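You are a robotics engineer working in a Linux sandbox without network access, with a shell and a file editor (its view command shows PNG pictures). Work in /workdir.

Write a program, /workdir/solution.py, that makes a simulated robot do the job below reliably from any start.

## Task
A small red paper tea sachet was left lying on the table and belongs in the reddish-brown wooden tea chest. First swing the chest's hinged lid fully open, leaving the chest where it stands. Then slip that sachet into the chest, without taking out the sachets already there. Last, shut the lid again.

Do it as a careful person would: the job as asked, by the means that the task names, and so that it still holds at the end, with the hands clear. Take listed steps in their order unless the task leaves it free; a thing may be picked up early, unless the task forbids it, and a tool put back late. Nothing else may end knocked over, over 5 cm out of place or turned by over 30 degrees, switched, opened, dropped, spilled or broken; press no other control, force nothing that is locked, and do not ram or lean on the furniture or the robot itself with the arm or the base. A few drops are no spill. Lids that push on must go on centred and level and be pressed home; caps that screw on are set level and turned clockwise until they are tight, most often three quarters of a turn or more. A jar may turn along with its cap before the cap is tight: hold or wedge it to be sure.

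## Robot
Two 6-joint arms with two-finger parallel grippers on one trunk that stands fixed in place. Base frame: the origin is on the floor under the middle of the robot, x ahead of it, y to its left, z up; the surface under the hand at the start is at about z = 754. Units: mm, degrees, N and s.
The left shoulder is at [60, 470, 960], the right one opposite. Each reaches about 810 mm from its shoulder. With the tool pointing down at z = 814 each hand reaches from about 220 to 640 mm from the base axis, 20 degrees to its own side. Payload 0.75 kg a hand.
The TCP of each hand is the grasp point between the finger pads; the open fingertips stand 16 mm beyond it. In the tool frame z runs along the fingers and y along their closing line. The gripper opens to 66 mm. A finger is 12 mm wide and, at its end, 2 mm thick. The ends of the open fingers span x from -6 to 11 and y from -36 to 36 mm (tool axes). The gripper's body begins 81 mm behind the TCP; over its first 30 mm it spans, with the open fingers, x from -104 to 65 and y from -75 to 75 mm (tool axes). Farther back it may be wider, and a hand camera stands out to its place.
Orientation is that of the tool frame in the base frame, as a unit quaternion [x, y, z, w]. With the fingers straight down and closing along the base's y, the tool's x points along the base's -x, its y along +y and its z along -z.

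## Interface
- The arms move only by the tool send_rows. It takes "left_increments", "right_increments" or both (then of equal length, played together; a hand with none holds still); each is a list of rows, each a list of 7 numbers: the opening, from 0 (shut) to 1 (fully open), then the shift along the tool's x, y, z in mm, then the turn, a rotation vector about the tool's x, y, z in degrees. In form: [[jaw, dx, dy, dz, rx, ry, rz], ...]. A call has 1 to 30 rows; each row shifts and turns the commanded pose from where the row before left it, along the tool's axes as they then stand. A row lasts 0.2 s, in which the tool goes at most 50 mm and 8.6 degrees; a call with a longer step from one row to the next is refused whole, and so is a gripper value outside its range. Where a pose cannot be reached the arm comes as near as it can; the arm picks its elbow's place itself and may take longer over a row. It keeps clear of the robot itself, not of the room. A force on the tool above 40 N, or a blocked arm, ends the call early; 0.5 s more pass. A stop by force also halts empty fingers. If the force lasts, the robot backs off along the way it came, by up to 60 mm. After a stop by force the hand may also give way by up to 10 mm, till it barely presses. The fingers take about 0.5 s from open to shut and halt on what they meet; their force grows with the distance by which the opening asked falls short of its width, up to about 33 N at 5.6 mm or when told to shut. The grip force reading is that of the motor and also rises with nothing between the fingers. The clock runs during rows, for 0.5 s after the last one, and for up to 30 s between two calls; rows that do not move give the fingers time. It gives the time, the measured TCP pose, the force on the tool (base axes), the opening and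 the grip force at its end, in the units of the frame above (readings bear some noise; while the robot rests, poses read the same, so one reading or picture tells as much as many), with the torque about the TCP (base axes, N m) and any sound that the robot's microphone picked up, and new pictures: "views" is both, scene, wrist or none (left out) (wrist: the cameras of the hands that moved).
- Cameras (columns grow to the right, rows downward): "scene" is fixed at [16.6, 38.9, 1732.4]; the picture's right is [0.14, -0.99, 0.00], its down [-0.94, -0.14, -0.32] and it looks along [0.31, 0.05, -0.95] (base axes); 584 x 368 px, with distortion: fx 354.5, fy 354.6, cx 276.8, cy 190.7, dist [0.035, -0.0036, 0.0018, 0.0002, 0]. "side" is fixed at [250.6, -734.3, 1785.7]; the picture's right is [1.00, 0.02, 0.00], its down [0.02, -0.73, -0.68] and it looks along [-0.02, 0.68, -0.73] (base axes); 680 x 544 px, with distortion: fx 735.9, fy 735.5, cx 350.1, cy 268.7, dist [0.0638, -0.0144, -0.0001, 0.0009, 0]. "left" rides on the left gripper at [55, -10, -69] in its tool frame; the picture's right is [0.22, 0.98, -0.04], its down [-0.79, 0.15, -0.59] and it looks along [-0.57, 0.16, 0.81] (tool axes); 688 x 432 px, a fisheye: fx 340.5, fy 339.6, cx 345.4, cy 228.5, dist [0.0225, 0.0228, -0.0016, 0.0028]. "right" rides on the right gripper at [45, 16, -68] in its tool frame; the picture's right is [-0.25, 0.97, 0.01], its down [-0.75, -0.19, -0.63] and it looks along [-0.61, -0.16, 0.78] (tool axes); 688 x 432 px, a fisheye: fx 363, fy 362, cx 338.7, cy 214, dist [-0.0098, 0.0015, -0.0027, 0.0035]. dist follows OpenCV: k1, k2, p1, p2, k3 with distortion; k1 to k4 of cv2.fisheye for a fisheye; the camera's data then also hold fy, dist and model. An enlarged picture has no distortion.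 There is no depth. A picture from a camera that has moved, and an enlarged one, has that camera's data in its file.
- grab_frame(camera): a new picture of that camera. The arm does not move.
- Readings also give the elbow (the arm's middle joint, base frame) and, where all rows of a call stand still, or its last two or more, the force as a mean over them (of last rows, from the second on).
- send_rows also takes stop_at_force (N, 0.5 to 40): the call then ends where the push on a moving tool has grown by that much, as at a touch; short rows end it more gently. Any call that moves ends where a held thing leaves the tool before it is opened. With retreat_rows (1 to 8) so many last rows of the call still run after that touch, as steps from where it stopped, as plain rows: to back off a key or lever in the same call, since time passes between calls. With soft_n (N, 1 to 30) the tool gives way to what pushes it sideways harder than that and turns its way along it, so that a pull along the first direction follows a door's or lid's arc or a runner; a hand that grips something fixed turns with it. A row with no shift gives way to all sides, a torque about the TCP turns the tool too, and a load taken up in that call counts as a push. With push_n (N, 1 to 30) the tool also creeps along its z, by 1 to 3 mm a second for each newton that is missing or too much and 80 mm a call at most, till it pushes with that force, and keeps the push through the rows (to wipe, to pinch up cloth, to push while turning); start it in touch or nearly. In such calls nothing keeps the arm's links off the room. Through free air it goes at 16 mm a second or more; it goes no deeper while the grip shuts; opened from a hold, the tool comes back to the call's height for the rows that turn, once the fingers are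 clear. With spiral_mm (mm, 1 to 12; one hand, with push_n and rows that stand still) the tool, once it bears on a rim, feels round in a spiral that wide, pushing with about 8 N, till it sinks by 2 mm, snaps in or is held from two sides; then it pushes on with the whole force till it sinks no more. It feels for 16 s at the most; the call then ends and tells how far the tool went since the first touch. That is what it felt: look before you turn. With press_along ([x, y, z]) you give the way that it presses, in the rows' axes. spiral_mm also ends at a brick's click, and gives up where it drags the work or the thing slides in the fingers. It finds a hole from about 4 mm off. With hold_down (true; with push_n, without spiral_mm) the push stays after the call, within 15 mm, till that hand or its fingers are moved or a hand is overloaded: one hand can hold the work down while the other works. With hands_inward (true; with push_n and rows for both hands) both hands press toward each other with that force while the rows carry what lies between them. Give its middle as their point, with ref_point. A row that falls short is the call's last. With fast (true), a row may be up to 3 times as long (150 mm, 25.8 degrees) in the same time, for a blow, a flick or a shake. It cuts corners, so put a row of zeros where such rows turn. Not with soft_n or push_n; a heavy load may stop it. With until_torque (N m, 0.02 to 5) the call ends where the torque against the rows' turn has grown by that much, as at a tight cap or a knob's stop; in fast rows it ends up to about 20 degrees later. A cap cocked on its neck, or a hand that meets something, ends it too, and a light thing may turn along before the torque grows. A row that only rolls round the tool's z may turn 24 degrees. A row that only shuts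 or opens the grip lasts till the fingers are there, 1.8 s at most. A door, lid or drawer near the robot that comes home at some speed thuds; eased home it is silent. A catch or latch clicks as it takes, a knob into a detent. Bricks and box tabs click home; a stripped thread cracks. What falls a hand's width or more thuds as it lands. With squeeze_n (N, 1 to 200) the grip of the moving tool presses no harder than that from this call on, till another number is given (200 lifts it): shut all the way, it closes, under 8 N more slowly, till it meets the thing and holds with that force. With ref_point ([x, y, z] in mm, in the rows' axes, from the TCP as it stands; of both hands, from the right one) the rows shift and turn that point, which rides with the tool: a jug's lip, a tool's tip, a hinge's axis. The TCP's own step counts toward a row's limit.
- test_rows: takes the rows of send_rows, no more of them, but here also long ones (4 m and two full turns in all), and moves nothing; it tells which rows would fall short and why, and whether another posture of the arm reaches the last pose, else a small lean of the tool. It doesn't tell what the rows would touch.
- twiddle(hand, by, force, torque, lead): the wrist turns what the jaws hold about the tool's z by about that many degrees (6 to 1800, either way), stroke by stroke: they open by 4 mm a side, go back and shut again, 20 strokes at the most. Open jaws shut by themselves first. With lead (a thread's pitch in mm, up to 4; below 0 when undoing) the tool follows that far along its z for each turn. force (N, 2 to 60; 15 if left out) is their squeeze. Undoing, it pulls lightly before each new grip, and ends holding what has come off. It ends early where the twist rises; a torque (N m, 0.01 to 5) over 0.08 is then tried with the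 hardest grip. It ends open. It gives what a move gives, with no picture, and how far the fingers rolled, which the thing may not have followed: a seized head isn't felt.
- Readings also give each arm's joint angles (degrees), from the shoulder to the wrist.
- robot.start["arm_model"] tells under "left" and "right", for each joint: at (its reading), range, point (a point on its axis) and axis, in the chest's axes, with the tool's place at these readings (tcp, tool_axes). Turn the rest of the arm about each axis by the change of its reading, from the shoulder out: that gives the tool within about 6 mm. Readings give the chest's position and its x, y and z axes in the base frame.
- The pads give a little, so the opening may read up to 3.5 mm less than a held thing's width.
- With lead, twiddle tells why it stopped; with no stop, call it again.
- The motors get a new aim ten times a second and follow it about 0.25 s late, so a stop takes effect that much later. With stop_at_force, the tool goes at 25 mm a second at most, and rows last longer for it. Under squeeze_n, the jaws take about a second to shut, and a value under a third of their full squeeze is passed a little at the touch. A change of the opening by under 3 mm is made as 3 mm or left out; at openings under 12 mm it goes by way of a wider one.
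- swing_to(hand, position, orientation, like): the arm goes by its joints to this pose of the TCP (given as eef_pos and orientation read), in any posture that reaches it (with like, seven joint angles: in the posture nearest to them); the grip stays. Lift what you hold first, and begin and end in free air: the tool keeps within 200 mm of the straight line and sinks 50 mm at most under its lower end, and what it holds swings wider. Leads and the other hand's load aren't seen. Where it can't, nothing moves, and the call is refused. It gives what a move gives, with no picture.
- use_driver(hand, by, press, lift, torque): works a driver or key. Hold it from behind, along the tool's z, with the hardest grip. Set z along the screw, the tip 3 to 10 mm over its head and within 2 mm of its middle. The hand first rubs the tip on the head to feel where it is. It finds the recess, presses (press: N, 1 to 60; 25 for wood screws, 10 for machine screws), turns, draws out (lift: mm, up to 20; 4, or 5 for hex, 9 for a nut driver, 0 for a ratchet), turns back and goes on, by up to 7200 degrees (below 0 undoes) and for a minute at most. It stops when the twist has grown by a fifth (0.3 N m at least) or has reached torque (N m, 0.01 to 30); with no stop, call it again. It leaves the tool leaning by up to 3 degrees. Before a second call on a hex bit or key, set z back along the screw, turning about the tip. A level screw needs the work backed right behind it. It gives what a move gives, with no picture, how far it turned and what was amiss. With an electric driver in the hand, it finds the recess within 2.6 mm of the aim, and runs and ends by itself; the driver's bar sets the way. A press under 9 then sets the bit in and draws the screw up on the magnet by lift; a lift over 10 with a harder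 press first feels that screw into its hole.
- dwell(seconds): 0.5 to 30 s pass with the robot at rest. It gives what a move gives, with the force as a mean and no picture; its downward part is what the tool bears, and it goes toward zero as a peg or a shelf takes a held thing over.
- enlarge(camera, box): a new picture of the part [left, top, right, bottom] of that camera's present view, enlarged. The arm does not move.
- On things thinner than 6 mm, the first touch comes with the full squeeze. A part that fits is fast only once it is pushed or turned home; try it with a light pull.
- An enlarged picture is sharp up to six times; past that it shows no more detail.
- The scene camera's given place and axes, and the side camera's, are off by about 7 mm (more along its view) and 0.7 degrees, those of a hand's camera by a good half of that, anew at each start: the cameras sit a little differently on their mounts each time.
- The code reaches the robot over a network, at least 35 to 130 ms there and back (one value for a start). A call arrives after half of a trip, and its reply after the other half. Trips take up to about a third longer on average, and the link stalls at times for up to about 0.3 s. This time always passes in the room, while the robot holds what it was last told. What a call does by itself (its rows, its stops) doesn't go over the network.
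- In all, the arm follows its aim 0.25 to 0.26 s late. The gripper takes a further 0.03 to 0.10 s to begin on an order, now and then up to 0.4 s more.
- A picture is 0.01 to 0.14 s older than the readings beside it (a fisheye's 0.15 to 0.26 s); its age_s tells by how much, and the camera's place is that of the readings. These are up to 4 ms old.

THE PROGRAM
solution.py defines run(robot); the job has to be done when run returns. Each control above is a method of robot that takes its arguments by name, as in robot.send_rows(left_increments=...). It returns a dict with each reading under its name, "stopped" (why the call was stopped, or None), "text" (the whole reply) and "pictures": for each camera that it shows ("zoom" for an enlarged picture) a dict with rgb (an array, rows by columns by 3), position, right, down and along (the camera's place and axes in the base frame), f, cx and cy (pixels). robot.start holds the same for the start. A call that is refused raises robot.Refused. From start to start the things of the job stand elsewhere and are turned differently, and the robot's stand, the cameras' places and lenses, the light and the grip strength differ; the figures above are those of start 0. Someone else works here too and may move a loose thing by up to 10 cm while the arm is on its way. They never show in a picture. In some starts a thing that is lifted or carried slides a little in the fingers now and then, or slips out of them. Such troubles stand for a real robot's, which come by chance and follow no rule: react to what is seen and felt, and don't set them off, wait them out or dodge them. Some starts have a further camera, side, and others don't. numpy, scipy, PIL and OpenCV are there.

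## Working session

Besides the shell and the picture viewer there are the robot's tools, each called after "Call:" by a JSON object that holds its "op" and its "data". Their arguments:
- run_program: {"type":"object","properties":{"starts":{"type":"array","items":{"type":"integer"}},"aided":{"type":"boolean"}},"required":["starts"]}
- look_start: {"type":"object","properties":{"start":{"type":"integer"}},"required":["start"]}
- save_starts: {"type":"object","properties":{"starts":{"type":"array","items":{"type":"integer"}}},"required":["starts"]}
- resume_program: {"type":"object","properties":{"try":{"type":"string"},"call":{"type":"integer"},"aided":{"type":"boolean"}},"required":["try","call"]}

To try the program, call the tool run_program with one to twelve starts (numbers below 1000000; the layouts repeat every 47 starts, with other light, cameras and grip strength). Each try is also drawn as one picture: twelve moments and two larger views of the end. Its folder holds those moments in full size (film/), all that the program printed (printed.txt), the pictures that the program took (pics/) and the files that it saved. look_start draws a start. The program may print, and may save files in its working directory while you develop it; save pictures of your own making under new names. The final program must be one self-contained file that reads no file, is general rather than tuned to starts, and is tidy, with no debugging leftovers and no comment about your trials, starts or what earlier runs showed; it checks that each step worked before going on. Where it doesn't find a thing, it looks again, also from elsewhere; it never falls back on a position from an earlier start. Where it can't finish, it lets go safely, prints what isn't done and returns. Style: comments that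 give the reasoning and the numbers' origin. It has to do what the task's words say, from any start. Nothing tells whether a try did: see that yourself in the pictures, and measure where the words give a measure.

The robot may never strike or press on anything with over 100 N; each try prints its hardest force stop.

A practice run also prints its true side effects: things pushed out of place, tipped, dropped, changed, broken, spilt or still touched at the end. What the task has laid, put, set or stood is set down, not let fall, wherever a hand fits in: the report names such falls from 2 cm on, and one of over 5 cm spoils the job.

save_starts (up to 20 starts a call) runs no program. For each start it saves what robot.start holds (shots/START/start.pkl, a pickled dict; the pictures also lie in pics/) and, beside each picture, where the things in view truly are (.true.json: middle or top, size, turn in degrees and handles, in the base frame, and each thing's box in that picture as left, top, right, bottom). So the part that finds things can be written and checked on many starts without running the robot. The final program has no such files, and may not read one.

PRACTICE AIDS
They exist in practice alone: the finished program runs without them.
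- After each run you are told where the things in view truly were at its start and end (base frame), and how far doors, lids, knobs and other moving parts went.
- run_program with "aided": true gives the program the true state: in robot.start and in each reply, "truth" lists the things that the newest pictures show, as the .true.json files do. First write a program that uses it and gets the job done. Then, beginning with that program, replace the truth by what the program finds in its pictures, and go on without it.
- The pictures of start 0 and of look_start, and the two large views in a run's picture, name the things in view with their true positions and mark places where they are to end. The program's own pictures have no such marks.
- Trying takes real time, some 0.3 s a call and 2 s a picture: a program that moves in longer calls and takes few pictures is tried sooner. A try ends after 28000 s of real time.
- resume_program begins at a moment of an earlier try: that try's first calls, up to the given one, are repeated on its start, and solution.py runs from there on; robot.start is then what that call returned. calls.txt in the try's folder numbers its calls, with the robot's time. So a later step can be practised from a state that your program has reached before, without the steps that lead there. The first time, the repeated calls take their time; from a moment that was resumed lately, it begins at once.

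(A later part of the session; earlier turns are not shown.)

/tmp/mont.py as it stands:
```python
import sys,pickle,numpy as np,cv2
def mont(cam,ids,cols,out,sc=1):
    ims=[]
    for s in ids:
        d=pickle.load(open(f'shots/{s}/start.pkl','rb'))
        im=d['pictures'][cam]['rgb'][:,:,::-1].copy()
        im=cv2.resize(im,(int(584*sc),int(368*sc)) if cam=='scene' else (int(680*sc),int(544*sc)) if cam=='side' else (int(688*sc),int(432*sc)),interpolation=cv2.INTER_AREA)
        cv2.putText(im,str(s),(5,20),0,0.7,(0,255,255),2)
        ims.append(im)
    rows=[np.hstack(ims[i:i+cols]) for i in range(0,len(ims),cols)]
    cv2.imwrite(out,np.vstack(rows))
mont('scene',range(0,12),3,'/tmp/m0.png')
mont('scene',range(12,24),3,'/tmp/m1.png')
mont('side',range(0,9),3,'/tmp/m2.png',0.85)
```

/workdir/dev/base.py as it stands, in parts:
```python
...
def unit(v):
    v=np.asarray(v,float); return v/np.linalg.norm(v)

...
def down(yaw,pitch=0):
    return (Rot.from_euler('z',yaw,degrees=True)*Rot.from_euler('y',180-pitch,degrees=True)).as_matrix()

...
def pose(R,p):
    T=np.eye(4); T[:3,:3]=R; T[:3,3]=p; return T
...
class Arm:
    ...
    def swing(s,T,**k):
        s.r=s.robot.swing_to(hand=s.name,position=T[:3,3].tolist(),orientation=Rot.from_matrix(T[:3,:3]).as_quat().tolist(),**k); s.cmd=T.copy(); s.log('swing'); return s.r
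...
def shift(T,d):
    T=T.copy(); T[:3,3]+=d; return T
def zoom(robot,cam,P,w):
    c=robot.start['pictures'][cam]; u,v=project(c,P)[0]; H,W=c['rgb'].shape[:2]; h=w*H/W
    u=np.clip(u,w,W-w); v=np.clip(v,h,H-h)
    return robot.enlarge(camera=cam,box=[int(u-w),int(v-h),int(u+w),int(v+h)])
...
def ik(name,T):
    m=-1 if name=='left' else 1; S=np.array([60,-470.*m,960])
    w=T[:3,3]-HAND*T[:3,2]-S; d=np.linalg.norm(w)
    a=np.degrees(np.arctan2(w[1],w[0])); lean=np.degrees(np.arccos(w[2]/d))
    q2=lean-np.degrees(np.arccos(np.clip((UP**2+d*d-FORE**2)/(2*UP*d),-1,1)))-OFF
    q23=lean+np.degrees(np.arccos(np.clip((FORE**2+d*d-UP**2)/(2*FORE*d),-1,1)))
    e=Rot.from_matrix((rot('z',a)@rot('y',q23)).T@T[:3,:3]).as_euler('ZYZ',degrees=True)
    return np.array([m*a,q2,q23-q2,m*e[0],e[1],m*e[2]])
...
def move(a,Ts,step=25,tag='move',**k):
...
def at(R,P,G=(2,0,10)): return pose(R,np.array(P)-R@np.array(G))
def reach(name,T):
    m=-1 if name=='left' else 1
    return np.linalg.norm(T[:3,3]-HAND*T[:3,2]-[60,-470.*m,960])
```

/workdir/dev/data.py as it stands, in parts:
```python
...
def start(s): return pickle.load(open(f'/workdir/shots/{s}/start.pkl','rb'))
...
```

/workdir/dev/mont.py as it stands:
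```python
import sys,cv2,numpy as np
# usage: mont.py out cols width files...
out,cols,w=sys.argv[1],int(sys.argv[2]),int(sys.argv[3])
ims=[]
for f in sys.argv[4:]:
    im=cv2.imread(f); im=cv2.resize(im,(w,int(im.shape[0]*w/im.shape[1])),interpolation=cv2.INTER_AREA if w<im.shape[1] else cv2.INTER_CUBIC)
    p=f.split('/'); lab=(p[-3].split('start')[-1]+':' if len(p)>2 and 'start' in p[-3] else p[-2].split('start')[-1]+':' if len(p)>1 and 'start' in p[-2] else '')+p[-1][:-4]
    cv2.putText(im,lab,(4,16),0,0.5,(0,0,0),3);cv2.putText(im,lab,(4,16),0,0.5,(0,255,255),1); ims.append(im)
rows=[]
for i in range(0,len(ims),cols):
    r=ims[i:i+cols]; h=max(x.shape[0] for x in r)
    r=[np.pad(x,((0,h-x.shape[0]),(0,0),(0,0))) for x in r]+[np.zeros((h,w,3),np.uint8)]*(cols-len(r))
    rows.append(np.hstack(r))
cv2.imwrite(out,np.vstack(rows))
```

Call:
{"op": "run_program", "data": {"starts": [0,1,5], "aided": true}}

```text
start 0: the program ran to its end; ended at 24 s after 19 calls; force stops 0; side effects: none; picture: runs/007_start0/film.png
truly, at the start (base frame, mm): tea chest lid middle [423.0, 84.0, 840.0], turned to 16.2 degrees (shut 0.0, open 92.0); tea sachet middle [226.0, -60.0, 757.0], turned 127.0 degrees; tea sachet middle [370.0, 186.0, 788.0], turned -92.0 degrees; tea sachet middle [368.0, 118.0, 788.0], turned -92.0 degrees; tea sachet middle [365.0, 53.0, 788.0], turned -92.0 degrees; tea chest middle [414.0, 84.0, 775.0], turned -92.0 degrees; napkin middle [272.0, -309.0, 755.0], its own corners [[326.0, -217.0, 755.0], [325.0, -218.0, 756.0], [307.0, -406.0, 756.0], [309.0, -406.0, 755.0]], 52% lying open; fork middle [383.0, -312.0, 761.0], turned -92.0 degrees
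truly, at the end (base frame, mm): tea chest lid middle [426.0, 82.0, 839.0], turned to 15.3 degrees (shut 0.0, open 92.0); tea sachet middle [226.0, -60.0, 757.0], turned 127.0 degrees; fork middle [383.0, -312.0, 761.0], turned -92.0 degrees; napkin middle [272.0, -309.0, 755.0], its own corners [[326.0, -217.0, 755.0], [325.0, -218.0, 756.0], [307.0, -406.0, 756.0], [309.0, -406.0, 755.0]], 52% lying open; bread plate middle [532.0, -366.0, 765.0], turned 130.0 degrees; tea sachet middle [372.0, 184.0, 788.0], turned -91.0 degrees; tea sachet middle [370.0, 117.0, 788.0], turned -91.0 degrees
truly, parts that move: tea chest lid turns from 0 (shut) to 92 (open) degrees: 16.2 at the start, 15.3 to 16.2 on the way, 15.3 at the end
swing r 1.8 [ 332.5 -398.1 1073.1] err [ 2.5  1.9 -6.9] [-0.3  1.7  0.2] F [11.4, 4.5, 6.7] open 66.0 0.1  
swing l 3.3 [ 335.   428.3 1093.2] err [ 5.  -1.7 -6.8] [0.3 1.3 0.1] F [12.3, -2.7, 4.6] open 66.0 0.2  
swing l 5.7 [294.1  89.5 962.4] err [ 0.2  2.1 -1.5] [0.3 0.4 0.4] F [-0.7, 1.2, 4.1] open 66.0 0.1  
move l 6.9 [300.   88.6 898.1] err [-1.   1.4  1.3] [0.1 0.2 0. ] F [-1.1, -2.3, 5.6] open 40.0 0.1  
move l 8.8 [333.8  82.8 863.7] err [-2.5 -3.4  2.2] [-0.4 -0.1 -0.2] F [-9.0, 11.7, 5.2] open 40.0 0.5  
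go l 11.4 [336.1  82.8 862.2] err [-0.2 -3.4  0.7] [-0.5  0.1  0. ] F [-4.1, 8.6, 3.4] open 0.0 5.9  
move l 13.6 [352.9  85.6 892.9] err [-0.5 -0.1 -0.8] [-0.1  0.2 -0.1] F [0.8, -3.6, -8.4] open 0.0 6.4  
[(15.3, [[344.0, 84.0, 850.0]], [489.0, 81.0, 796.0])] [359.7  85.5 885.7]
move l 15.8 [414.1  80.8 944.4] err [-0.4 -3.   0.2] [-0.3  0.1 -0.5] F [-6.7, 12.1, 2.4] open 0.0 6.2  
[(15.3, [[344.0, 84.0, 850.0]], [489.0, 81.0, 796.0])] [421.5  83.6 936.9]
move l 17.8 [496.8  80.5 956.2] err [-1.4 -0.8 -0.2] [-0.2  0.2 -0.1] F [-9.9, 11.9, 2.7] open 0.0 6.3  
[(15.3, [[344.0, 84.0, 850.0]], [489.0, 81.0, 796.0])] [505.9  81.1 949.7]
go l 19.5 [497.9  79.4 957.4] err [-0.3 -1.9  1. ] [-0.  -0.2 -0.5] F [-4.4, 5.8, 2.9] open 40.0 0.1  
move l 20.5 [454.7  83.4 978.7] err [-0.1  0.8 -2.4] [ 0.2  0.4 -0.3] F [9.7, -14.5, -4.1] open 40.0 0.1  
move l 21.8 [ 410.8   85.2 1002.6] err [-0.6  1.3 -3.2] [ 0.   0.2 -0.1] F [6.7, -14.7, -3.9] open 40.0 0.0  
swing l 24.0 [ 334.5  429.  1092.3] err [ 4.5 -1.  -7.7] [0.3 1.1 0.2] F [13.3, -2.5, 5.4] open 40.0 0.1

start 1: the program ran to its end; ended at 24 s after 19 calls; force stops 0; side effects: none; picture: runs/007_start1/film.png
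truly, at the start (base frame, mm): tea chest lid middle [446.0, 225.0, 815.0], turned to -0.0 degrees (shut 0.0, open 92.0); tea sachet middle [282.0, 7.0, 748.0], turned -33.0 degrees; tea chest middle [446.0, 225.0, 767.0], turned -83.0 degrees; napkin middle [283.0, -293.0, 746.0], its own corners [[324.0, -195.0, 746.0], [323.0, -196.0, 747.0], [332.0, -384.0, 747.0], [334.0, -384.0, 746.0]], 52% lying open; bread plate middle [499.0, -249.0, 756.0], turned 139.0 degrees; fork middle [399.0, -302.0, 752.0], turned -79.0 degrees
truly, at the end (base frame, mm): tea chest lid middle [558.0, 244.0, 865.0], turned to 88.9 degrees (shut 0.0, open 92.0); tea sachet middle [282.0, 7.0, 748.0], turned -33.0 degrees; tea chest top [459.0, 235.0, 751.0], turned -84.0 degrees; tea sachet middle [400.0, 333.0, 780.0], turned -84.0 degrees; tea sachet middle [405.0, 334.0, 780.0], turned -84.0 degrees; tea sachet middle [411.0, 334.0, 780.0], turned -84.0 degrees; tea sachet middle [417.0, 334.0, 780.0], turned -84.0 degrees; tea sachet middle [422.0, 336.0, 780.0], turned -84.0 degrees; tea sachet middle [428.0, 336.0, 780.0], turned -84.0 degrees; fork middle [399.0, -302.0, 752.0], turned -79.0 degrees; napkin middle [283.0, -293.0, 746.0], its own corners [[324.0, -195.0, 746.0], [323.0, -196.0, 747.0], [332.0, -384.0, 747.0], [334.0, -384.0, 746.0]], 52% lying open; tea sachet middle [407.0, 263.0, 780.0], turned -84.0 degrees; tea sachet middle [412.0, 264.0, 780.0], turned -84.0 degrees; tea sachet middle [418.0, 265.0, 780.0], turned -84.0 degrees; tea sachet middle [423.0, 266.0, 780.0], turned -84.0 degrees; tea sachet middle [429.0, 265.0, 780.0], turned -84.0 degrees
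truly, parts that move: tea chest lid turns from 0 (shut) to 92 (open) degrees: -0 at the start, -0 to 89 on the way, 88.9 at the end
swing r 2.0 [ 332.5 -398.  1074. ] err [ 2.5  2.  -6. ] [-0.3  1.3 -0. ] F [12.4, 2.9, 7.1] open 66.0 0.0  
swing l 3.1 [ 333.1  427.8 1094.4] err [ 3.1 -2.2 -5.6] [ 0.5  1.6 -0.2] F [11.4, -3.2, 7.4] open 66.0 0.0  
swing l 5.3 [313.8 210.7 915.1] err [0.5 1.5 0.2] [-0.1  0.5  0.7] F [-0.1, -2.6, 5.9] open 66.0 0.2  
move l 6.5 [319.2 209.9 847.9] err [-1.1 -0.2  0.1] [-0.   0.4  0. ] F [-2.0, -3.0, 5.3] open 39.9 0.0  
move l 8.4 [354.6 210.3 812.1] err [-0.8 -4.  -0.4] [-0.5  0.2 -0.5] F [-6.1, 5.6, 4.5] open 39.9 0.0  
go l 10.6 [355.9 209.1 812.7] err [ 0.5 -5.2  0.2] [-0.8  0.1 -0.5] F [-3.0, 2.4, 5.3] open 12.9 16.9  
move l 12.7 [382.1 216.7 886.3] err [-1.4 -1.  -4.2] [0.2 0.7 0.1] F [1.0, -3.4, -11.0] open 12.9 16.5  
[(27.4, [[391.0, 226.0, 876.0]], [526.0, 241.0, 789.0])] [389.9 218.5 882.6]
move l 14.9 [447.  224.6 941.5] err [ 0.1 -0.8 -1.9] [-0.4  0.3 -0.5] F [-9.2, 10.5, -0.1] open 12.9 17.3  
[(56.2, [[457.0, 235.0, 931.0]], [534.0, 242.0, 789.0])] [453.9 226.3 936. ]
move l 16.9 [533.9 231.8 960.1] err [ 0.1 -4.1  3.9] [-0.4 -0.3 -0.3] F [-10.0, 5.9, 4.4] open 12.9 17.3  
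[(88.8, [[545.0, 243.0, 951.0]], [534.0, 242.0, 789.0])] [541.4 236.9 949.5]
go l 19.3 [534.2 231.9 959.6] err [ 0.4 -4.   3.4] [-0.5 -0.1 -0.2] F [-0.4, 1.5, -0.9] open 39.9 0.0  
move l 20.4 [488.8 231.3 976.7] err [-1.8  0.6 -4.2] [ 0.1  0.5 -0.1] F [9.3, -7.7, -4.6] open 39.9 0.1  
move l 21.5 [ 447.3  224.8 1002.8] err [-0.2 -0.7 -2.9] [0.1 0.1 0.2] F [10.4, -9.1, -2.8] open 39.9 0.1  
swing l 23.8 [ 332.4  430.  1089.3] err [  2.4   0.  -10.7] [0.8 1.9 0.2] F [0.2, -0.9, -8.3] open 39.9 0.1

start 5: the program ran to its end; ended at 25 s after 19 calls; force stops 0; side effects: none; picture: runs/007_start5/film.png
truly, at the start (base frame, mm): tea chest lid middle [444.0, 101.0, 855.0], turned to 17.5 degrees (shut 0.0, open 92.0); tea sachet middle [268.0, -98.0, 757.0], turned 94.0 degrees; tea sachet middle [341.0, 188.0, 793.0], turned -70.0 degrees; tea sachet middle [367.0, 114.0, 793.0], turned -70.0 degrees; tea sachet middle [393.0, 42.0, 793.0], turned -70.0 degrees; tea chest middle [432.0, 97.0, 778.0], turned -70.0 degrees; napkin middle [331.0, -298.0, 755.0], its own corners [[374.0, -200.0, 755.0], [373.0, -201.0, 756.0], [378.0, -390.0, 755.0], [380.0, -390.0, 755.0]], 52% lying open; fork middle [447.0, -272.0, 760.0], turned -106.0 degrees
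truly, at the end (base frame, mm): tea chest lid middle [448.0, 97.0, 858.0], turned to 19.4 degrees (shut 0.0, open 92.0); tea sachet middle [268.0, -98.0, 757.0], turned 94.0 degrees; tea chest top [435.0, 92.0, 760.0], turned -69.0 degrees; napkin middle [331.0, -298.0, 755.0], its own corners [[374.0, -200.0, 755.0], [373.0, -201.0, 756.0], [378.0, -390.0, 755.0], [380.0, -390.0, 755.0]], 52% lying open; fork middle [447.0, -272.0, 760.0], turned -106.0 degrees; tea sachet middle [341.0, 182.0, 793.0], turned -69.0 degrees; bread plate middle [590.0, -237.0, 765.0], turned 92.0 degrees; tea sachet middle [381.0, 114.0, 793.0], turned -69.0 degrees; tea sachet middle [375.0, 111.0, 793.0], turned -69.0 degrees; tea sachet middle [369.0, 109.0, 793.0], turned -69.0 degrees
truly, parts that move: tea chest lid turns from 0 (shut) to 92 (open) degrees: 17.5 at the start, 17.5 to 19.4 on the way, 19.4 at the end
swing r 1.9 [ 332.6 -397.5 1074.3] err [ 2.6  2.5 -5.7] [-0.1  1.6  0.1] F [12.7, 4.3, 6.9] open 66.0 0.1  
swing l 3.3 [ 334.2  428.5 1093.1] err [ 4.2 -1.5 -6.9] [0.1 1.1 0. ] F [12.0, -3.1, 5.8] open 66.0 0.0  
swing l 5.8 [308.1  55.6 976.9] err [-0.7  4.  -6. ] [0.9 1.1 0.3] F [-4.3, 16.4, -1.2] open 66.0 0.2  
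move l 7.0 [315.   54.5 913.5] err [-0.4  0.4 -2.3] [ 0.2  0.  -0.1] F [-0.3, -2.7, 4.5] open 40.0 0.0  
move l 8.7 [347.7  65.6 877.4] err [-1.  -0.5 -3.1] [ 0.1 -0.1 -0.2] F [0.1, -3.6, 5.2] open 40.0 0.0  
go l 11.3 [348.4  66.7 874.4] err [-0.3  0.6 -6.1] [ 0.2  0.  -0.1] F [0.8, -2.2, 3.9] open 0.0 0.4  
move l 13.5 [366.1  72.1 914.5] err [ 0.3 -0.2  0. ] [-0.3 -0.   0.1] F [-0.2, -0.2, -8.1] open 0.0 0.0  
[(19.4, [[360.0, 63.0, 878.0]], [513.0, 122.0, 803.0])] [371.8  74.4 906.5]
move l 15.6 [431.8  96.5 973.7] err [-0.7  0.1 -0.4] [-0.3 -0.1 -0.1] F [-0.8, -1.1, -7.0] open 0.0 0.0  
[(19.4, [[360.0, 63.0, 878.0]], [513.0, 122.0, 803.0])] [439.1  98.8 966.7]
move l 17.6 [523.5 128.6 989. ] err [-0.9 -1.  -0.1] [-0.3  0.2  0.1] F [-11.9, 13.7, 0.0] open 0.0 0.1  
[(19.4, [[360.0, 63.0, 878.0]], [513.0, 122.0, 803.0])] [531.6 132.2 982.4]
go l 19.3 [524.7 128.3 988.8] err [ 0.3 -1.3 -0.3] [ 0.2  0.2 -0.1] F [-12.1, 13.6, 0.9] open 40.0 0.1  
move l 20.8 [ 481.9  116.  1010.7] err [-1.6  1.2 -3.1] [ 0.3  0.3 -0.1] F [7.7, -9.5, -5.2] open 40.0 0.1  
move l 22.0 [ 441.9   99.  1037.7] err [-0.8 -1.1 -0.9] [-0.1  0.4 -0.2] F [2.3, -0.8, -7.5] open 40.0 0.1  
swing l 24.1 [ 335.   428.9 1093.2] err [ 5.  -1.1 -6.8] [ 0.5  1.1 -0.1] F [13.5, -2.4, 4.7] open 40.0 0.1
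```

```bash
cd /workdir; ls runs/007_start1/pics/*.png | xargs -n1 basename | tr '\n' ' '; p=runs/007_start1/pics; python3 dev/mont.py /tmp/m.png 3 620 $(ls $p/*zoom.png | tail -3) $(ls runs/007_start0/pics/*zoom.png | sed -n 2p) $(ls runs/007_start0/pics/*left.png | sed -n 3p) $(ls runs/007_start5/pics/*zoom.png | sed -n 2p) $(ls $p/*left.png | sed -n '2p;3p;9p')
```

```text
000_left.png 000_right.png 000_scene.png 000_side.png 003_scene.png 004_zoom.png 006_left.png 007_left.png 009_left.png 010_zoom.png 011_left.png 011_scene.png 012_left.png 012_scene.png 013_left.png 013_scene.png 014_left.png 015_left.png 019_scene.png 020_zoom.png 021_zoom.png 
```

View /tmp/m.png

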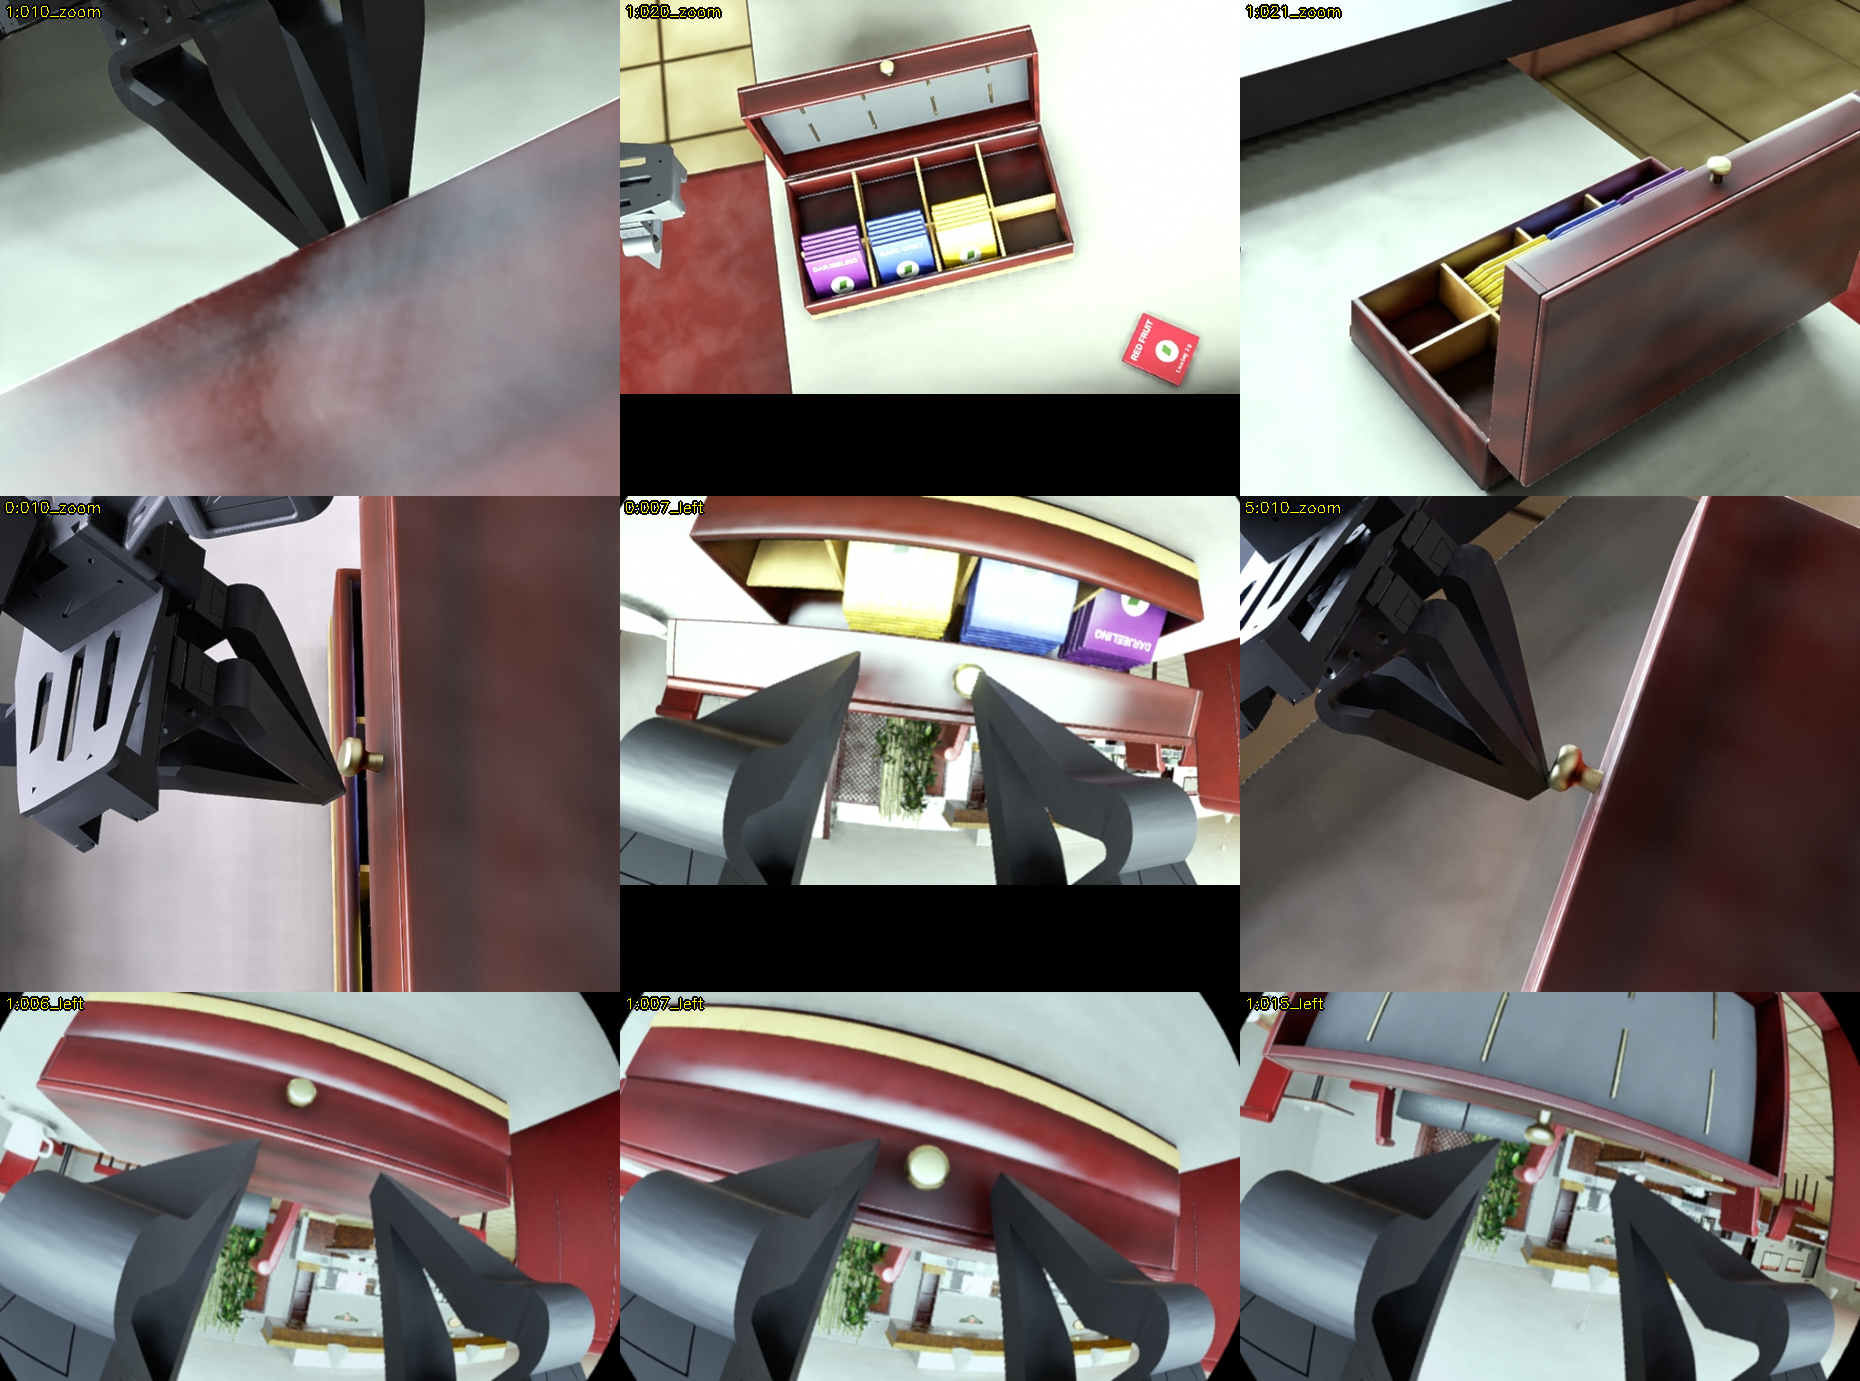

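```bash
cd /workdir; cat >> dev/base.py <<'E'
def like(name,T): return np.insert(ik(name,T),2,0).tolist()
def quiet():
    import builtins; f=open('log.txt','w'); p=builtins.print
    builtins.print=lambda *a,**k:p(*a,file=f,flush=True)
E
cat dev/base.py > solution.py; cat >> solution.py <<'E'

def run(robot):
    quiet()
    tr=robot.start['truth']
    lid=[t for t in tr if t['name']=='tea chest lid'][0]
    sa=[t for t in tr if t['name']=='tea sachet' and t['tilt']==0][0]
    D={}
    def keep(k,r): D[k]=r; pickle.dump(D,open('data.pkl','wb'))
    L=Arm(robot,'left'); R=Arm(robot,'right')
    PL,PR=pose(down(0),[240,420,1080]),pose(down(0),[240,-420,1080])
    R.swing(PR); L.swing(PL)
    keep('park',robot.send_rows(left_increments=[[1,0,0,0,0,0,0]],right_increments=[[1,0,0,0,0,0,0]],views='both'))
    c=robot.start['pictures']['scene']; px=c['f']/np.linalg.norm(c['position']-lid['centre'])
    keep('zchest',zoom(robot,'scene',np.array(lid['centre'])-[0,0,30],px*330))
    keep('zsachet',zoom(robot,'scene',sa['centre'],max(49,px*120)))
    s=np.array(sa['centre']); best=[]
    for a in (L,R):
        for y in (90,-90):
          for p in (0,10,20,-10):
            T=at(down(sa['yaw']+y,p),s,(2,0,16)); q=ik(a.name,T)
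            best.append((max(0,reach(a.name,T)-540)*3+abs(q[5])*.5+abs(p),a.name,a,T))
    _,_,a,T=min(best,key=lambda b:b[0])
    try:
        a.swing(shift(T,[0,0,150]),like=like(a.name,T))
        keep('s90',move(a,shift(T,[0,0,80]),views='wrist'))
        keep('s30',move(a,shift(T,[0,0,30]),views='wrist'))
        keep('s30z',robot.enlarge(camera=a.name,box=[144,20,544,271]))
        move(a,shift(T,[0,0,150]))
        if a is R: R.swing(PR)
    except robot.Refused as e: print(e)
    ax=unit(lid['axis']); yaw=np.degrees(np.arctan2(ax[1],ax[0]))-90
    k=np.array(lid['handles'][0])
    Rt=down(yaw,40); z=Rt[:,2]
    L.swing(at(Rt,k-z*90+[0,0,40]),like=like('left',at(Rt,k)))
    keep('k90',move(L,at(Rt,k-z*90),views='wrist'))
    keep('k40',move(L,at(Rt,k-z*35),views='wrist'))
E
```

```text
(no output)
```

Call:
{"op": "run_program", "data": {"starts": [0,2,4,5,7,8,9,11,12,16,27,34], "aided": true}}

```text
start 0: the program ran to its end; ended at 17 s after 14 calls; force stops 0; side effects: none; picture: runs/008_start0/film.png
truly, at the start (base frame, mm): tea chest lid middle [423.0, 84.0, 840.0], turned to 16.2 degrees (shut 0.0, open 92.0); tea sachet middle [226.0, -60.0, 757.0], turned 127.0 degrees; tea sachet middle [370.0, 186.0, 788.0], turned -92.0 degrees; tea sachet middle [368.0, 118.0, 788.0], turned -92.0 degrees; tea sachet middle [365.0, 53.0, 788.0], turned -92.0 degrees; tea chest middle [414.0, 84.0, 775.0], turned -92.0 degrees; napkin middle [272.0, -309.0, 755.0], its own corners [[326.0, -217.0, 755.0], [325.0, -218.0, 756.0], [307.0, -406.0, 756.0], [309.0, -406.0, 755.0]], 52% lying open; fork middle [383.0, -312.0, 761.0], turned -92.0 degrees
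truly, at the end (base frame, mm): tea chest lid middle [423.0, 84.0, 840.0], turned to 16.2 degrees (shut 0.0, open 92.0); tea sachet middle [226.0, -122.0, 757.0], turned 126.0 degrees; tea chest top [414.0, 84.0, 760.0], turned -92.0 degrees; tea sachet middle [365.0, 53.0, 788.0], turned -92.0 degrees; tea sachet middle [371.0, 52.0, 788.0], turned -92.0 degrees; tea sachet middle [368.0, 118.0, 788.0], turned -92.0 degrees; tea sachet middle [373.0, 118.0, 788.0], turned -92.0 degrees; tea sachet middle [389.0, 117.0, 788.0], turned -92.0 degrees; tea chest middle [414.0, 84.0, 775.0], turned -92.0 degrees; tea sachet middle [370.0, 186.0, 788.0], turned -92.0 degrees; tea sachet middle [375.0, 186.0, 788.0], turned -92.0 degrees; tea sachet middle [381.0, 185.0, 788.0], turned -92.0 degrees; tea sachet middle [386.0, 184.0, 788.0], turned -92.0 degrees; tea sachet middle [397.0, 184.0, 788.0], turned -92.0 degrees; napkin middle [272.0, -309.0, 755.0], its own corners [[326.0, -217.0, 755.0], [325.0, -218.0, 756.0], [307.0, -406.0, 756.0], [309.0, -406.0, 755.0]], 52% lying open; fork middle [383.0, -312.0, 761.0], turned -92.0 degrees
truly, parts that move: tea chest lid turns from 0 (shut) to 92 (open) degrees: 16.2 at the start, 16.2 to 16.2 on the way, 16.2 at the end

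start 2: the program ran to its end; ended at 14 s after 13 calls; force stops 0; side effects: none; picture: runs/008_start2/film.png
truly, at the start (base frame, mm): tea chest lid middle [484.0, 72.0, 819.0], turned to -0.0 degrees (shut 0.0, open 92.0); tea sachet middle [331.0, 56.0, 748.0], turned -168.0 degrees; tea chest middle [484.0, 72.0, 769.0], turned -83.0 degrees; napkin middle [223.0, -314.0, 747.0], its own corners [[281.0, -225.0, 746.0], [280.0, -226.0, 748.0], [253.0, -413.0, 747.0], [256.0, -413.0, 746.0]], 52% lying open; fork middle [343.0, -322.0, 752.0], turned -113.0 degrees; bread plate middle [512.0, -276.0, 756.0], turned 126.0 degrees
truly, at the end (base frame, mm): tea chest lid middle [484.0, 72.0, 819.0], turned to -0.0 degrees (shut 0.0, open 92.0); tea sachet middle [331.0, 56.0, 748.0], turned -168.0 degrees; tea chest middle [484.0, 72.0, 769.0], turned -83.0 degrees; napkin middle [223.0, -314.0, 747.0], its own corners [[281.0, -225.0, 746.0], [280.0, -226.0, 748.0], [253.0, -413.0, 747.0], [256.0, -413.0, 746.0]], 52% lying open; fork middle [343.0, -322.0, 752.0], turned -113.0 degrees; bread plate middle [512.0, -276.0, 756.0], turned 126.0 degrees
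truly, parts that move: tea chest lid turns from 0 (shut) to 92 (open) degrees: -0 at the start, -0 to -0 on the way, -0 at the end

start 4: the program ran to its end; ended at 14 s after 13 calls; force stops 0; side effects: none; picture: runs/008_start4/film.png
truly, at the start (base frame, mm): tea chest lid middle [482.0, 236.0, 837.0], turned to 14.9 degrees (shut 0.0, open 92.0); tea sachet middle [330.0, 90.0, 743.0], turned 70.0 degrees; fork middle [416.0, -282.0, 747.0], turned -38.0 degrees; tea sachet middle [391.0, 333.0, 779.0], turned -76.0 degrees; tea sachet middle [410.0, 257.0, 779.0], turned -76.0 degrees; napkin middle [277.0, -254.0, 741.0], its own corners [[323.0, -157.0, 741.0], [322.0, -158.0, 742.0], [321.0, -347.0, 742.0], [323.0, -347.0, 741.0]], 52% lying open; tea sachet middle [429.0, 184.0, 779.0], turned -76.0 degrees; teaspoon middle [655.0, -286.0, 744.0], turned -108.0 degrees; tea chest middle [472.0, 234.0, 764.0], turned -76.0 degrees; bread plate middle [567.0, -198.0, 751.0], turned 123.0 degrees
truly, at the end (base frame, mm): tea chest lid middle [482.0, 236.0, 837.0], turned to 14.9 degrees (shut 0.0, open 92.0); tea sachet middle [330.0, 90.0, 743.0], turned 70.0 degrees; tea chest top [472.0, 234.0, 747.0], turned -76.0 degrees; tea sachet middle [410.0, 257.0, 779.0], turned -76.0 degrees; tea sachet middle [417.0, 259.0, 779.0], turned -76.0 degrees; tea sachet middle [429.0, 184.0, 779.0], turned -76.0 degrees; tea sachet middle [435.0, 185.0, 779.0], turned -76.0 degrees; tea sachet middle [441.0, 187.0, 779.0], turned -76.0 degrees; tea sachet middle [435.0, 263.0, 779.0], turned -76.0 degrees; tea sachet middle [391.0, 333.0, 779.0], turned -76.0 degrees; tea sachet middle [397.0, 335.0, 779.0], turned -76.0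 degrees; tea sachet middle [404.0, 335.0, 779.0], turned -76.0 degrees; tea sachet middle [410.0, 336.0, 779.0], turned -76.0 degrees; tea chest middle [472.0, 234.0, 764.0], turned -76.0 degrees; tea sachet middle [422.0, 340.0, 779.0], turned -76.0 degrees; napkin middle [277.0, -254.0, 741.0], its own corners [[323.0, -157.0, 741.0], [322.0, -158.0, 742.0], [321.0, -347.0, 742.0], [323.0, -347.0, 741.0]], 52% lying open
truly, parts that move: tea chest lid turns from 0 (shut) to 92 (open) degrees: 14.9 at the start, 14.9 to 14.9 on the way, 14.9 at the end

start 5: the program ran to its end; ended at 17 s after 14 calls; force stops 0; side effects: none; picture: runs/008_start5/film.png
truly, at the start (base frame, mm): tea chest lid middle [444.0, 101.0, 855.0], turned to 17.5 degrees (shut 0.0, open 92.0); tea sachet middle [268.0, -98.0, 757.0], turned 94.0 degrees; tea sachet middle [341.0, 188.0, 793.0], turned -70.0 degrees; tea sachet middle [367.0, 114.0, 793.0], turned -70.0 degrees; tea sachet middle [393.0, 42.0, 793.0], turned -70.0 degrees; tea chest middle [432.0, 97.0, 778.0], turned -70.0 degrees; napkin middle [331.0, -298.0, 755.0], its own corners [[374.0, -200.0, 755.0], [373.0, -201.0, 756.0], [378.0, -390.0, 755.0], [380.0, -390.0, 755.0]], 52% lying open; fork middle [447.0, -272.0, 760.0], turned -106.0 degrees
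truly, at the end (base frame, mm): tea chest lid middle [444.0, 101.0, 855.0], turned to 17.5 degrees (shut 0.0, open 92.0); tea sachet middle [268.0, -98.0, 757.0], turned 94.0 degrees; tea chest top [432.0, 97.0, 760.0], turned -70.0 degrees; tea sachet middle [393.0, 42.0, 793.0], turned -70.0 degrees; tea sachet middle [367.0, 114.0, 793.0], turned -70.0 degrees; tea sachet middle [400.0, 43.0, 793.0], turned -70.0 degrees; tea sachet middle [373.0, 116.0, 793.0], turned -70.0 degrees; tea sachet middle [406.0, 46.0, 793.0], turned -70.0 degrees; tea sachet middle [379.0, 119.0, 793.0], turned -70.0 degrees; tea sachet middle [412.0, 47.0, 793.0], turned -70.0 degrees; tea sachet middle [391.0, 122.0, 793.0], turned -70.0 degrees; tea sachet middle [341.0, 188.0, 793.0], turned -70.0 degrees; tea sachet middle [346.0, 190.0, 793.0], turned -70.0 degrees; tea chest middle [432.0, 97.0, 778.0], turned -70.0 degrees; tea sachet middle [353.0, 192.0, 793.0], turned -70.0 degrees; tea sachet middle [359.0, 193.0, 793.0], turned -70.0 degrees
truly, parts that move: tea chest lid turns from 0 (shut) to 92 (open) degrees: 17.5 at the start, 17.5 to 17.5 on the way, 17.5 at the end

start 7: the program ran to its end; ended at 14 s after 13 calls; force stops 0; side effects: none; picture: runs/008_start7/film.png
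truly, at the start (base frame, mm): tea chest lid middle [385.0, 22.0, 817.0], turned to 7.6 degrees (shut 0.0, open 92.0); tea sachet middle [224.0, 3.0, 742.0], turned -172.0 degrees; tea chest middle [382.0, 22.0, 761.0], turned -96.0 degrees; bread plate middle [454.0, -339.0, 751.0], turned 84.0 degrees; fork middle [309.0, -364.0, 746.0], turned -73.0 degrees; napkin middle [197.0, -342.0, 741.0], its own corners [[255.0, -253.0, 741.0], [255.0, -254.0, 742.0], [228.0, -440.0, 742.0], [230.0, -440.0, 741.0]], 52% lying open
truly, at the end (base frame, mm): tea chest lid middle [385.0, 22.0, 817.0], turned to 7.6 degrees (shut 0.0, open 92.0); tea sachet middle [224.0, 3.0, 742.0], turned -172.0 degrees; tea sachet middle [330.0, -6.0, 774.0], turned -96.0 degrees; tea sachet middle [337.0, 61.0, 774.0], turned -96.0 degrees; tea sachet middle [352.0, -9.0, 774.0], turned -96.0 degrees; tea sachet middle [359.0, 58.0, 774.0], turned -96.0 degrees; tea chest middle [382.0, 22.0, 761.0], turned -96.0 degrees; tea sachet middle [344.0, 129.0, 774.0], turned -96.0 degrees; fork middle [309.0, -364.0, 746.0], turned -73.0 degrees; napkin middle [197.0, -342.0, 741.0], its own corners [[255.0, -253.0, 741.0], [255.0, -254.0, 742.0], [228.0, -440.0, 742.0], [230.0, -440.0, 741.0]], 52% lying open; bread plate middle [454.0, -339.0, 751.0], turned 84.0 degrees
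truly, parts that move: tea chest lid turns from 0 (shut) to 92 (open) degrees: 7.6 at the start, 7.6 to 7.6 on the way, 7.6 at the end

start 8: the program ran to its end; ended at 13 s after 13 calls; force stops 0; side effects: none; picture: runs/008_start8/film.png
truly, at the start (base frame, mm): tea chest lid middle [489.0, 326.0, 826.0], turned to 12.4 degrees (shut 0.0, open 92.0); tea sachet middle [353.0, 129.0, 744.0], turned -61.0 degrees; tea sachet middle [435.0, 431.0, 776.0], turned -91.0 degrees; tea sachet middle [434.0, 361.0, 776.0], turned -91.0 degrees; tea sachet middle [432.0, 293.0, 776.0], turned -91.0 degrees; fork middle [420.0, -226.0, 748.0], turned -98.0 degrees; napkin middle [304.0, -236.0, 742.0], its own corners [[348.0, -140.0, 742.0], [348.0, -141.0, 743.0], [348.0, -329.0, 743.0], [350.0, -329.0, 742.0]], 52% lying open; tea chest middle [482.0, 326.0, 763.0], turned -91.0 degrees; bread plate middle [584.0, -180.0, 752.0], turned 76.0 degrees
truly, at the end (base frame, mm): tea chest lid middle [489.0, 326.0, 826.0], turned to 12.4 degrees (shut 0.0, open 92.0); tea sachet middle [353.0, 129.0, 744.0], turned -61.0 degrees; tea chest top [482.0, 326.0, 747.0], turned -91.0 degrees; tea sachet middle [434.0, 361.0, 776.0], turned -91.0 degrees; tea sachet middle [432.0, 293.0, 776.0], turned -91.0 degrees; tea sachet middle [440.0, 361.0, 776.0], turned -91.0 degrees; tea sachet middle [456.0, 360.0, 776.0], turned -91.0 degrees; tea sachet middle [435.0, 431.0, 776.0], turned -91.0 degrees; tea sachet middle [441.0, 431.0, 776.0], turned -91.0 degrees; tea sachet middle [447.0, 430.0, 776.0], turned -91.0 degrees; tea chest middle [482.0, 326.0, 763.0], turned -91.0 degrees; tea sachet middle [452.0, 430.0, 776.0], turned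 -91.0 degrees; tea sachet middle [464.0, 430.0, 776.0], turned -91.0 degrees; napkin middle [304.0, -236.0, 742.0], its own corners [[348.0, -140.0, 742.0], [348.0, -141.0, 743.0], [348.0, -329.0, 743.0], [350.0, -329.0, 742.0]], 52% lying open; fork middle [420.0, -226.0, 748.0], turned -98.0 degrees
truly, parts that move: tea chest lid turns from 0 (shut) to 92 (open) degrees: 12.4 at the start, 12.4 to 12.4 on the way, 12.4 at the end

start 9: the program ran to its end; ended at 14 s after 13 calls; force stops 0; side effects: none; picture: runs/008_start9/film.png
truly, at the start (base frame, mm): tea chest lid middle [602.0, 63.0, 840.0], turned to 15.4 degrees (shut 0.0, open 92.0); tea sachet middle [437.0, -25.0, 749.0], turned -112.0 degrees; napkin middle [315.0, -335.0, 747.0], its own corners [[364.0, -241.0, 747.0], [364.0, -242.0, 748.0], [355.0, -430.0, 747.0], [358.0, -430.0, 747.0]], 52% lying open; fork middle [410.0, -287.0, 752.0], turned -78.0 degrees; tea sachet middle [551.0, 12.0, 783.0], turned -76.0 degrees; tea sachet middle [533.0, 83.0, 783.0], turned -76.0 degrees; tea sachet middle [514.0, 156.0, 783.0], turned -76.0 degrees
truly, at the end (base frame, mm): tea chest lid middle [602.0, 63.0, 840.0], turned to 15.4 degrees (shut 0.0, open 92.0); tea sachet middle [411.0, 65.0, 749.0], turned -112.0 degrees; tea chest top [593.0, 61.0, 752.0], turned -76.0 degrees; tea sachet middle [533.0, 83.0, 783.0], turned -76.0 degrees; tea sachet middle [539.0, 85.0, 784.0], turned -76.0 degrees; tea sachet middle [551.0, 12.0, 783.0], turned -76.0 degrees; tea sachet middle [544.0, 87.0, 784.0], turned -76.0 degrees; tea sachet middle [557.0, 13.0, 784.0], turned -76.0 degrees; tea sachet middle [563.0, 15.0, 784.0], turned -76.0 degrees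; tea sachet middle [550.0, 89.0, 784.0], turned -76.0 degrees; tea sachet middle [556.0, 89.0, 784.0], turned -76.0 degrees; tea sachet middle [569.0, 16.0, 784.0], turned -76.0 degrees; tea sachet middle [574.0, 18.0, 784.0], turned -76.0 degrees; tea sachet middle [562.0, 92.0, 784.0], turned -76.0 degrees; tea sachet middle [580.0, 18.0, 784.0], turned -76.0 degrees; tea sachet middle [514.0, 156.0, 783.0], turned -76.0 degrees
truly, parts that move: tea chest lid turns from 0 (shut) to 92 (open) degrees: 15.4 at the start, 15.4 to 15.4 on the way, 15.4 at the end

start 11: the program ran to its end; ended at 14 s after 13 calls; force stops 0; side effects: none; picture: runs/008_start11/film.png
truly, at the start (base frame, mm): tea chest lid middle [461.0, 272.0, 828.0], turned to -0.0 degrees (shut 0.0, open 92.0); tea sachet middle [225.0, 56.0, 754.0], turned 177.0 degrees; tea chest middle [462.0, 272.0, 776.0], turned -85.0 degrees; fork middle [390.0, -271.0, 758.0], turned -121.0 degrees
truly, at the end (base frame, mm): tea chest lid middle [461.0, 272.0, 828.0], turned to -0.0 degrees (shut 0.0, open 92.0); tea sachet middle [225.0, 56.0, 754.0], turned 177.0 degrees; tea chest middle [462.0, 272.0, 776.0], turned -85.0 degrees; napkin middle [271.0, -264.0, 753.0], its own corners [[315.0, -167.0, 752.0], [315.0, -168.0, 754.0], [316.0, -357.0, 753.0], [318.0, -357.0, 752.0]], 52% lying open; fork middle [390.0, -271.0, 758.0], turned -121.0 degrees
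truly, parts that move: tea chest lid turns from 0 (shut) to 92 (open) degrees: -0 at the start, -0 to -0 on the way, -0 at the end

start 12: the program ran to its end; ended at 16 s after 14 calls; force stops 0; side effects: none; picture: runs/008_start12/film.png
truly, at the start (base frame, mm): tea chest lid middle [597.0, 40.0, 858.0], turned to 17.1 degrees (shut 0.0, open 92.0); tea sachet middle [414.0, -132.0, 760.0], turned -23.0 degrees; tea sachet middle [545.0, 164.0, 796.0], turned -97.0 degrees; tea sachet middle [535.0, 87.0, 796.0], turned -97.0 degrees; tea sachet middle [525.0, 11.0, 796.0], turned -97.0 degrees; napkin middle [373.0, -384.0, 758.0], its own corners [[421.0, -289.0, 758.0], [420.0, -290.0, 759.0], [414.0, -478.0, 758.0], [417.0, -478.0, 758.0]], 52% lying open; tea chest middle [585.0, 42.0, 781.0], turned -97.0 degrees; fork middle [496.0, -385.0, 763.0], turned -103.0 degrees
truly, at the end (base frame, mm): tea chest lid middle [597.0, 40.0, 858.0], turned to 17.1 degrees (shut 0.0, open 92.0); tea sachet middle [381.0, -79.0, 760.0], turned -26.0 degrees; tea chest top [585.0, 42.0, 763.0], turned -97.0 degrees; tea sachet middle [525.0, 11.0, 796.0], turned -97.0 degrees; tea sachet middle [535.0, 87.0, 796.0], turned -97.0 degrees; tea sachet middle [531.0, 9.0, 796.0], turned -97.0 degrees; tea sachet middle [541.0, 86.0, 796.0], turned -97.0 degrees; tea sachet middle [560.0, 83.0, 796.0], turned -97.0 degrees; tea sachet middle [545.0, 164.0, 796.0], turned -97.0 degrees; tea sachet middle [551.0, 164.0, 796.0], turned -97.0 degrees; tea chest middle [585.0, 42.0, 781.0], turned -97.0 degrees; tea sachet middle [558.0, 162.0, 796.0], turned -97.0 degrees; tea sachet middle [564.0, 161.0, 796.0], turned -97.0 degrees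; tea sachet middle [570.0, 162.0, 796.0], turned -97.0 degrees; tea sachet middle [576.0, 160.0, 796.0], turned -97.0 degrees; napkin middle [373.0, -384.0, 758.0], its own corners [[421.0, -289.0, 758.0], [420.0, -290.0, 759.0], [414.0, -478.0, 758.0], [417.0, -478.0, 758.0]], 52% lying open
truly, parts that move: tea chest lid turns from 0 (shut) to 92 (open) degrees: 17.1 at the start, 17.1 to 17.1 on the way, 17.1 at the end

start 16: the program ran to its end; ended at 17 s after 14 calls; force stops 0; side effects: none; picture: runs/008_start16/film.png
truly, at the start (base frame, mm): tea chest lid middle [461.0, 176.0, 824.0], turned to 8.4 degrees (shut 0.0, open 92.0); tea sachet middle [331.0, -122.0, 746.0], turned 57.0 degrees; tea sachet middle [447.0, 113.0, 779.0], turned -45.0 degrees; tea sachet middle [398.0, 163.0, 779.0], turned -45.0 degrees; tea sachet middle [348.0, 213.0, 779.0], turned -45.0 degrees; tea chest middle [458.0, 173.0, 765.0], turned -45.0 degrees
truly, at the end (base frame, mm): tea chest lid middle [461.0, 176.0, 824.0], turned to 8.4 degrees (shut 0.0, open 92.0); tea sachet middle [414.0, -80.0, 746.0], turned 54.0 degrees; tea chest top [458.0, 173.0, 749.0], turned -45.0 degrees; tea sachet middle [398.0, 163.0, 779.0], turned -45.0 degrees; tea sachet middle [447.0, 113.0, 779.0], turned -45.0 degrees; tea sachet middle [415.0, 179.0, 779.0], turned -45.0 degrees; tea sachet middle [348.0, 213.0, 779.0], turned -45.0 degrees; tea sachet middle [352.0, 218.0, 779.0], turned -45.0 degrees; tea sachet middle [357.0, 221.0, 779.0], turned -45.0 degrees; tea chest middle [458.0, 173.0, 765.0], turned -45.0 degrees; fork middle [652.0, -182.0, 750.0], turned -56.0 degrees; bread plate middle [772.0, -43.0, 754.0], turned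 146.0 degrees; napkin middle [589.0, -277.0, 744.0], its own corners [[563.0, -174.0, 744.0], [563.0, -175.0, 745.0], [682.0, -322.0, 745.0], [683.0, -320.0, 744.0]], 52% lying open
truly, parts that move: tea chest lid turns from 0 (shut) to 92 (open) degrees: 8.4 at the start, 8.4 to 8.4 on the way, 8.4 at the end

start 27: the program ran to its end; ended at 17 s after 14 calls; force stops 0; side effects: none; picture: runs/008_start27/film.png
truly, at the start (base frame, mm): tea chest lid middle [363.0, 119.0, 827.0], turned to 9.1 degrees (shut 0.0, open 92.0); tea sachet middle [344.0, -167.0, 747.0], turned -29.0 degrees; tea sachet middle [339.0, 58.0, 780.0], turned -54.0 degrees; tea sachet middle [256.0, 174.0, 780.0], turned -54.0 degrees; tea sachet middle [298.0, 115.0, 780.0], turned -54.0 degrees; tea chest middle [359.0, 116.0, 766.0], turned -54.0 degrees; napkin middle [515.0, -262.0, 745.0], its own corners [[493.0, -158.0, 745.0], [493.0, -159.0, 746.0], [606.0, -309.0, 746.0], [608.0, -308.0, 745.0]], 52% lying open
truly, at the end (base frame, mm): tea chest lid middle [363.0, 119.0, 827.0], turned to 9.1 degrees (shut 0.0, open 92.0); tea sachet middle [344.0, -167.0, 747.0], turned -29.0 degrees; tea chest top [359.0, 116.0, 750.0], turned -54.0 degrees; tea sachet middle [298.0, 115.0, 780.0], turned -54.0 degrees; tea sachet middle [339.0, 58.0, 780.0], turned -54.0 degrees; tea sachet middle [317.0, 129.0, 780.0], turned -54.0 degrees; tea sachet middle [256.0, 174.0, 780.0], turned -54.0 degrees; tea sachet middle [261.0, 177.0, 780.0], turned -54.0 degrees; tea sachet middle [266.0, 180.0, 780.0], turned -54.0 degrees; tea chest middle [359.0, 116.0, 766.0], turned -54.0 degrees; napkin middle [515.0, -262.0, 745.0], its own corners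 [[493.0, -158.0, 745.0], [493.0, -159.0, 746.0], [606.0, -309.0, 746.0], [608.0, -308.0, 745.0]], 52% lying open; fork middle [617.0, -137.0, 750.0], turned -52.0 degrees
truly, parts that move: tea chest lid turns from 0 (shut) to 92 (open) degrees: 9.1 at the start, 9.1 to 9.1 on the way, 9.1 at the end

start 34: the program ran to its end; ended at 16 s after 13 calls; force stops 0; side effects: none; picture: runs/008_start34/film.png
truly, at the start (base frame, mm): tea chest lid middle [452.0, 316.0, 824.0], turned to -0.0 degrees (shut 0.0, open 92.0); tea sachet middle [296.0, 181.0, 754.0], turned -34.0 degrees; napkin middle [308.0, -241.0, 753.0], its own corners [[344.0, -141.0, 752.0], [344.0, -142.0, 754.0], [361.0, -330.0, 753.0], [363.0, -329.0, 752.0]], 52% lying open; fork middle [439.0, -169.0, 758.0], turned -90.0 degrees; bread plate middle [602.0, -180.0, 762.0], turned 69.0 degrees
truly, at the end (base frame, mm): tea chest lid middle [452.0, 316.0, 824.0], turned to -0.0 degrees (shut 0.0, open 92.0); tea sachet middle [296.0, 181.0, 754.0], turned -34.0 degrees; tea chest middle [452.0, 316.0, 775.0], turned -82.0 degrees; napkin middle [308.0, -241.0, 753.0], its own corners [[344.0, -141.0, 752.0], [344.0, -142.0, 754.0], [361.0, -330.0, 753.0], [363.0, -329.0, 752.0]], 52% lying open; fork middle [439.0, -169.0, 758.0], turned -90.0 degrees
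truly, parts that move: tea chest lid turns from 0 (shut) to 92 (open) degrees: -0 at the start, -0 to -0 on the way, -0 at the end
```

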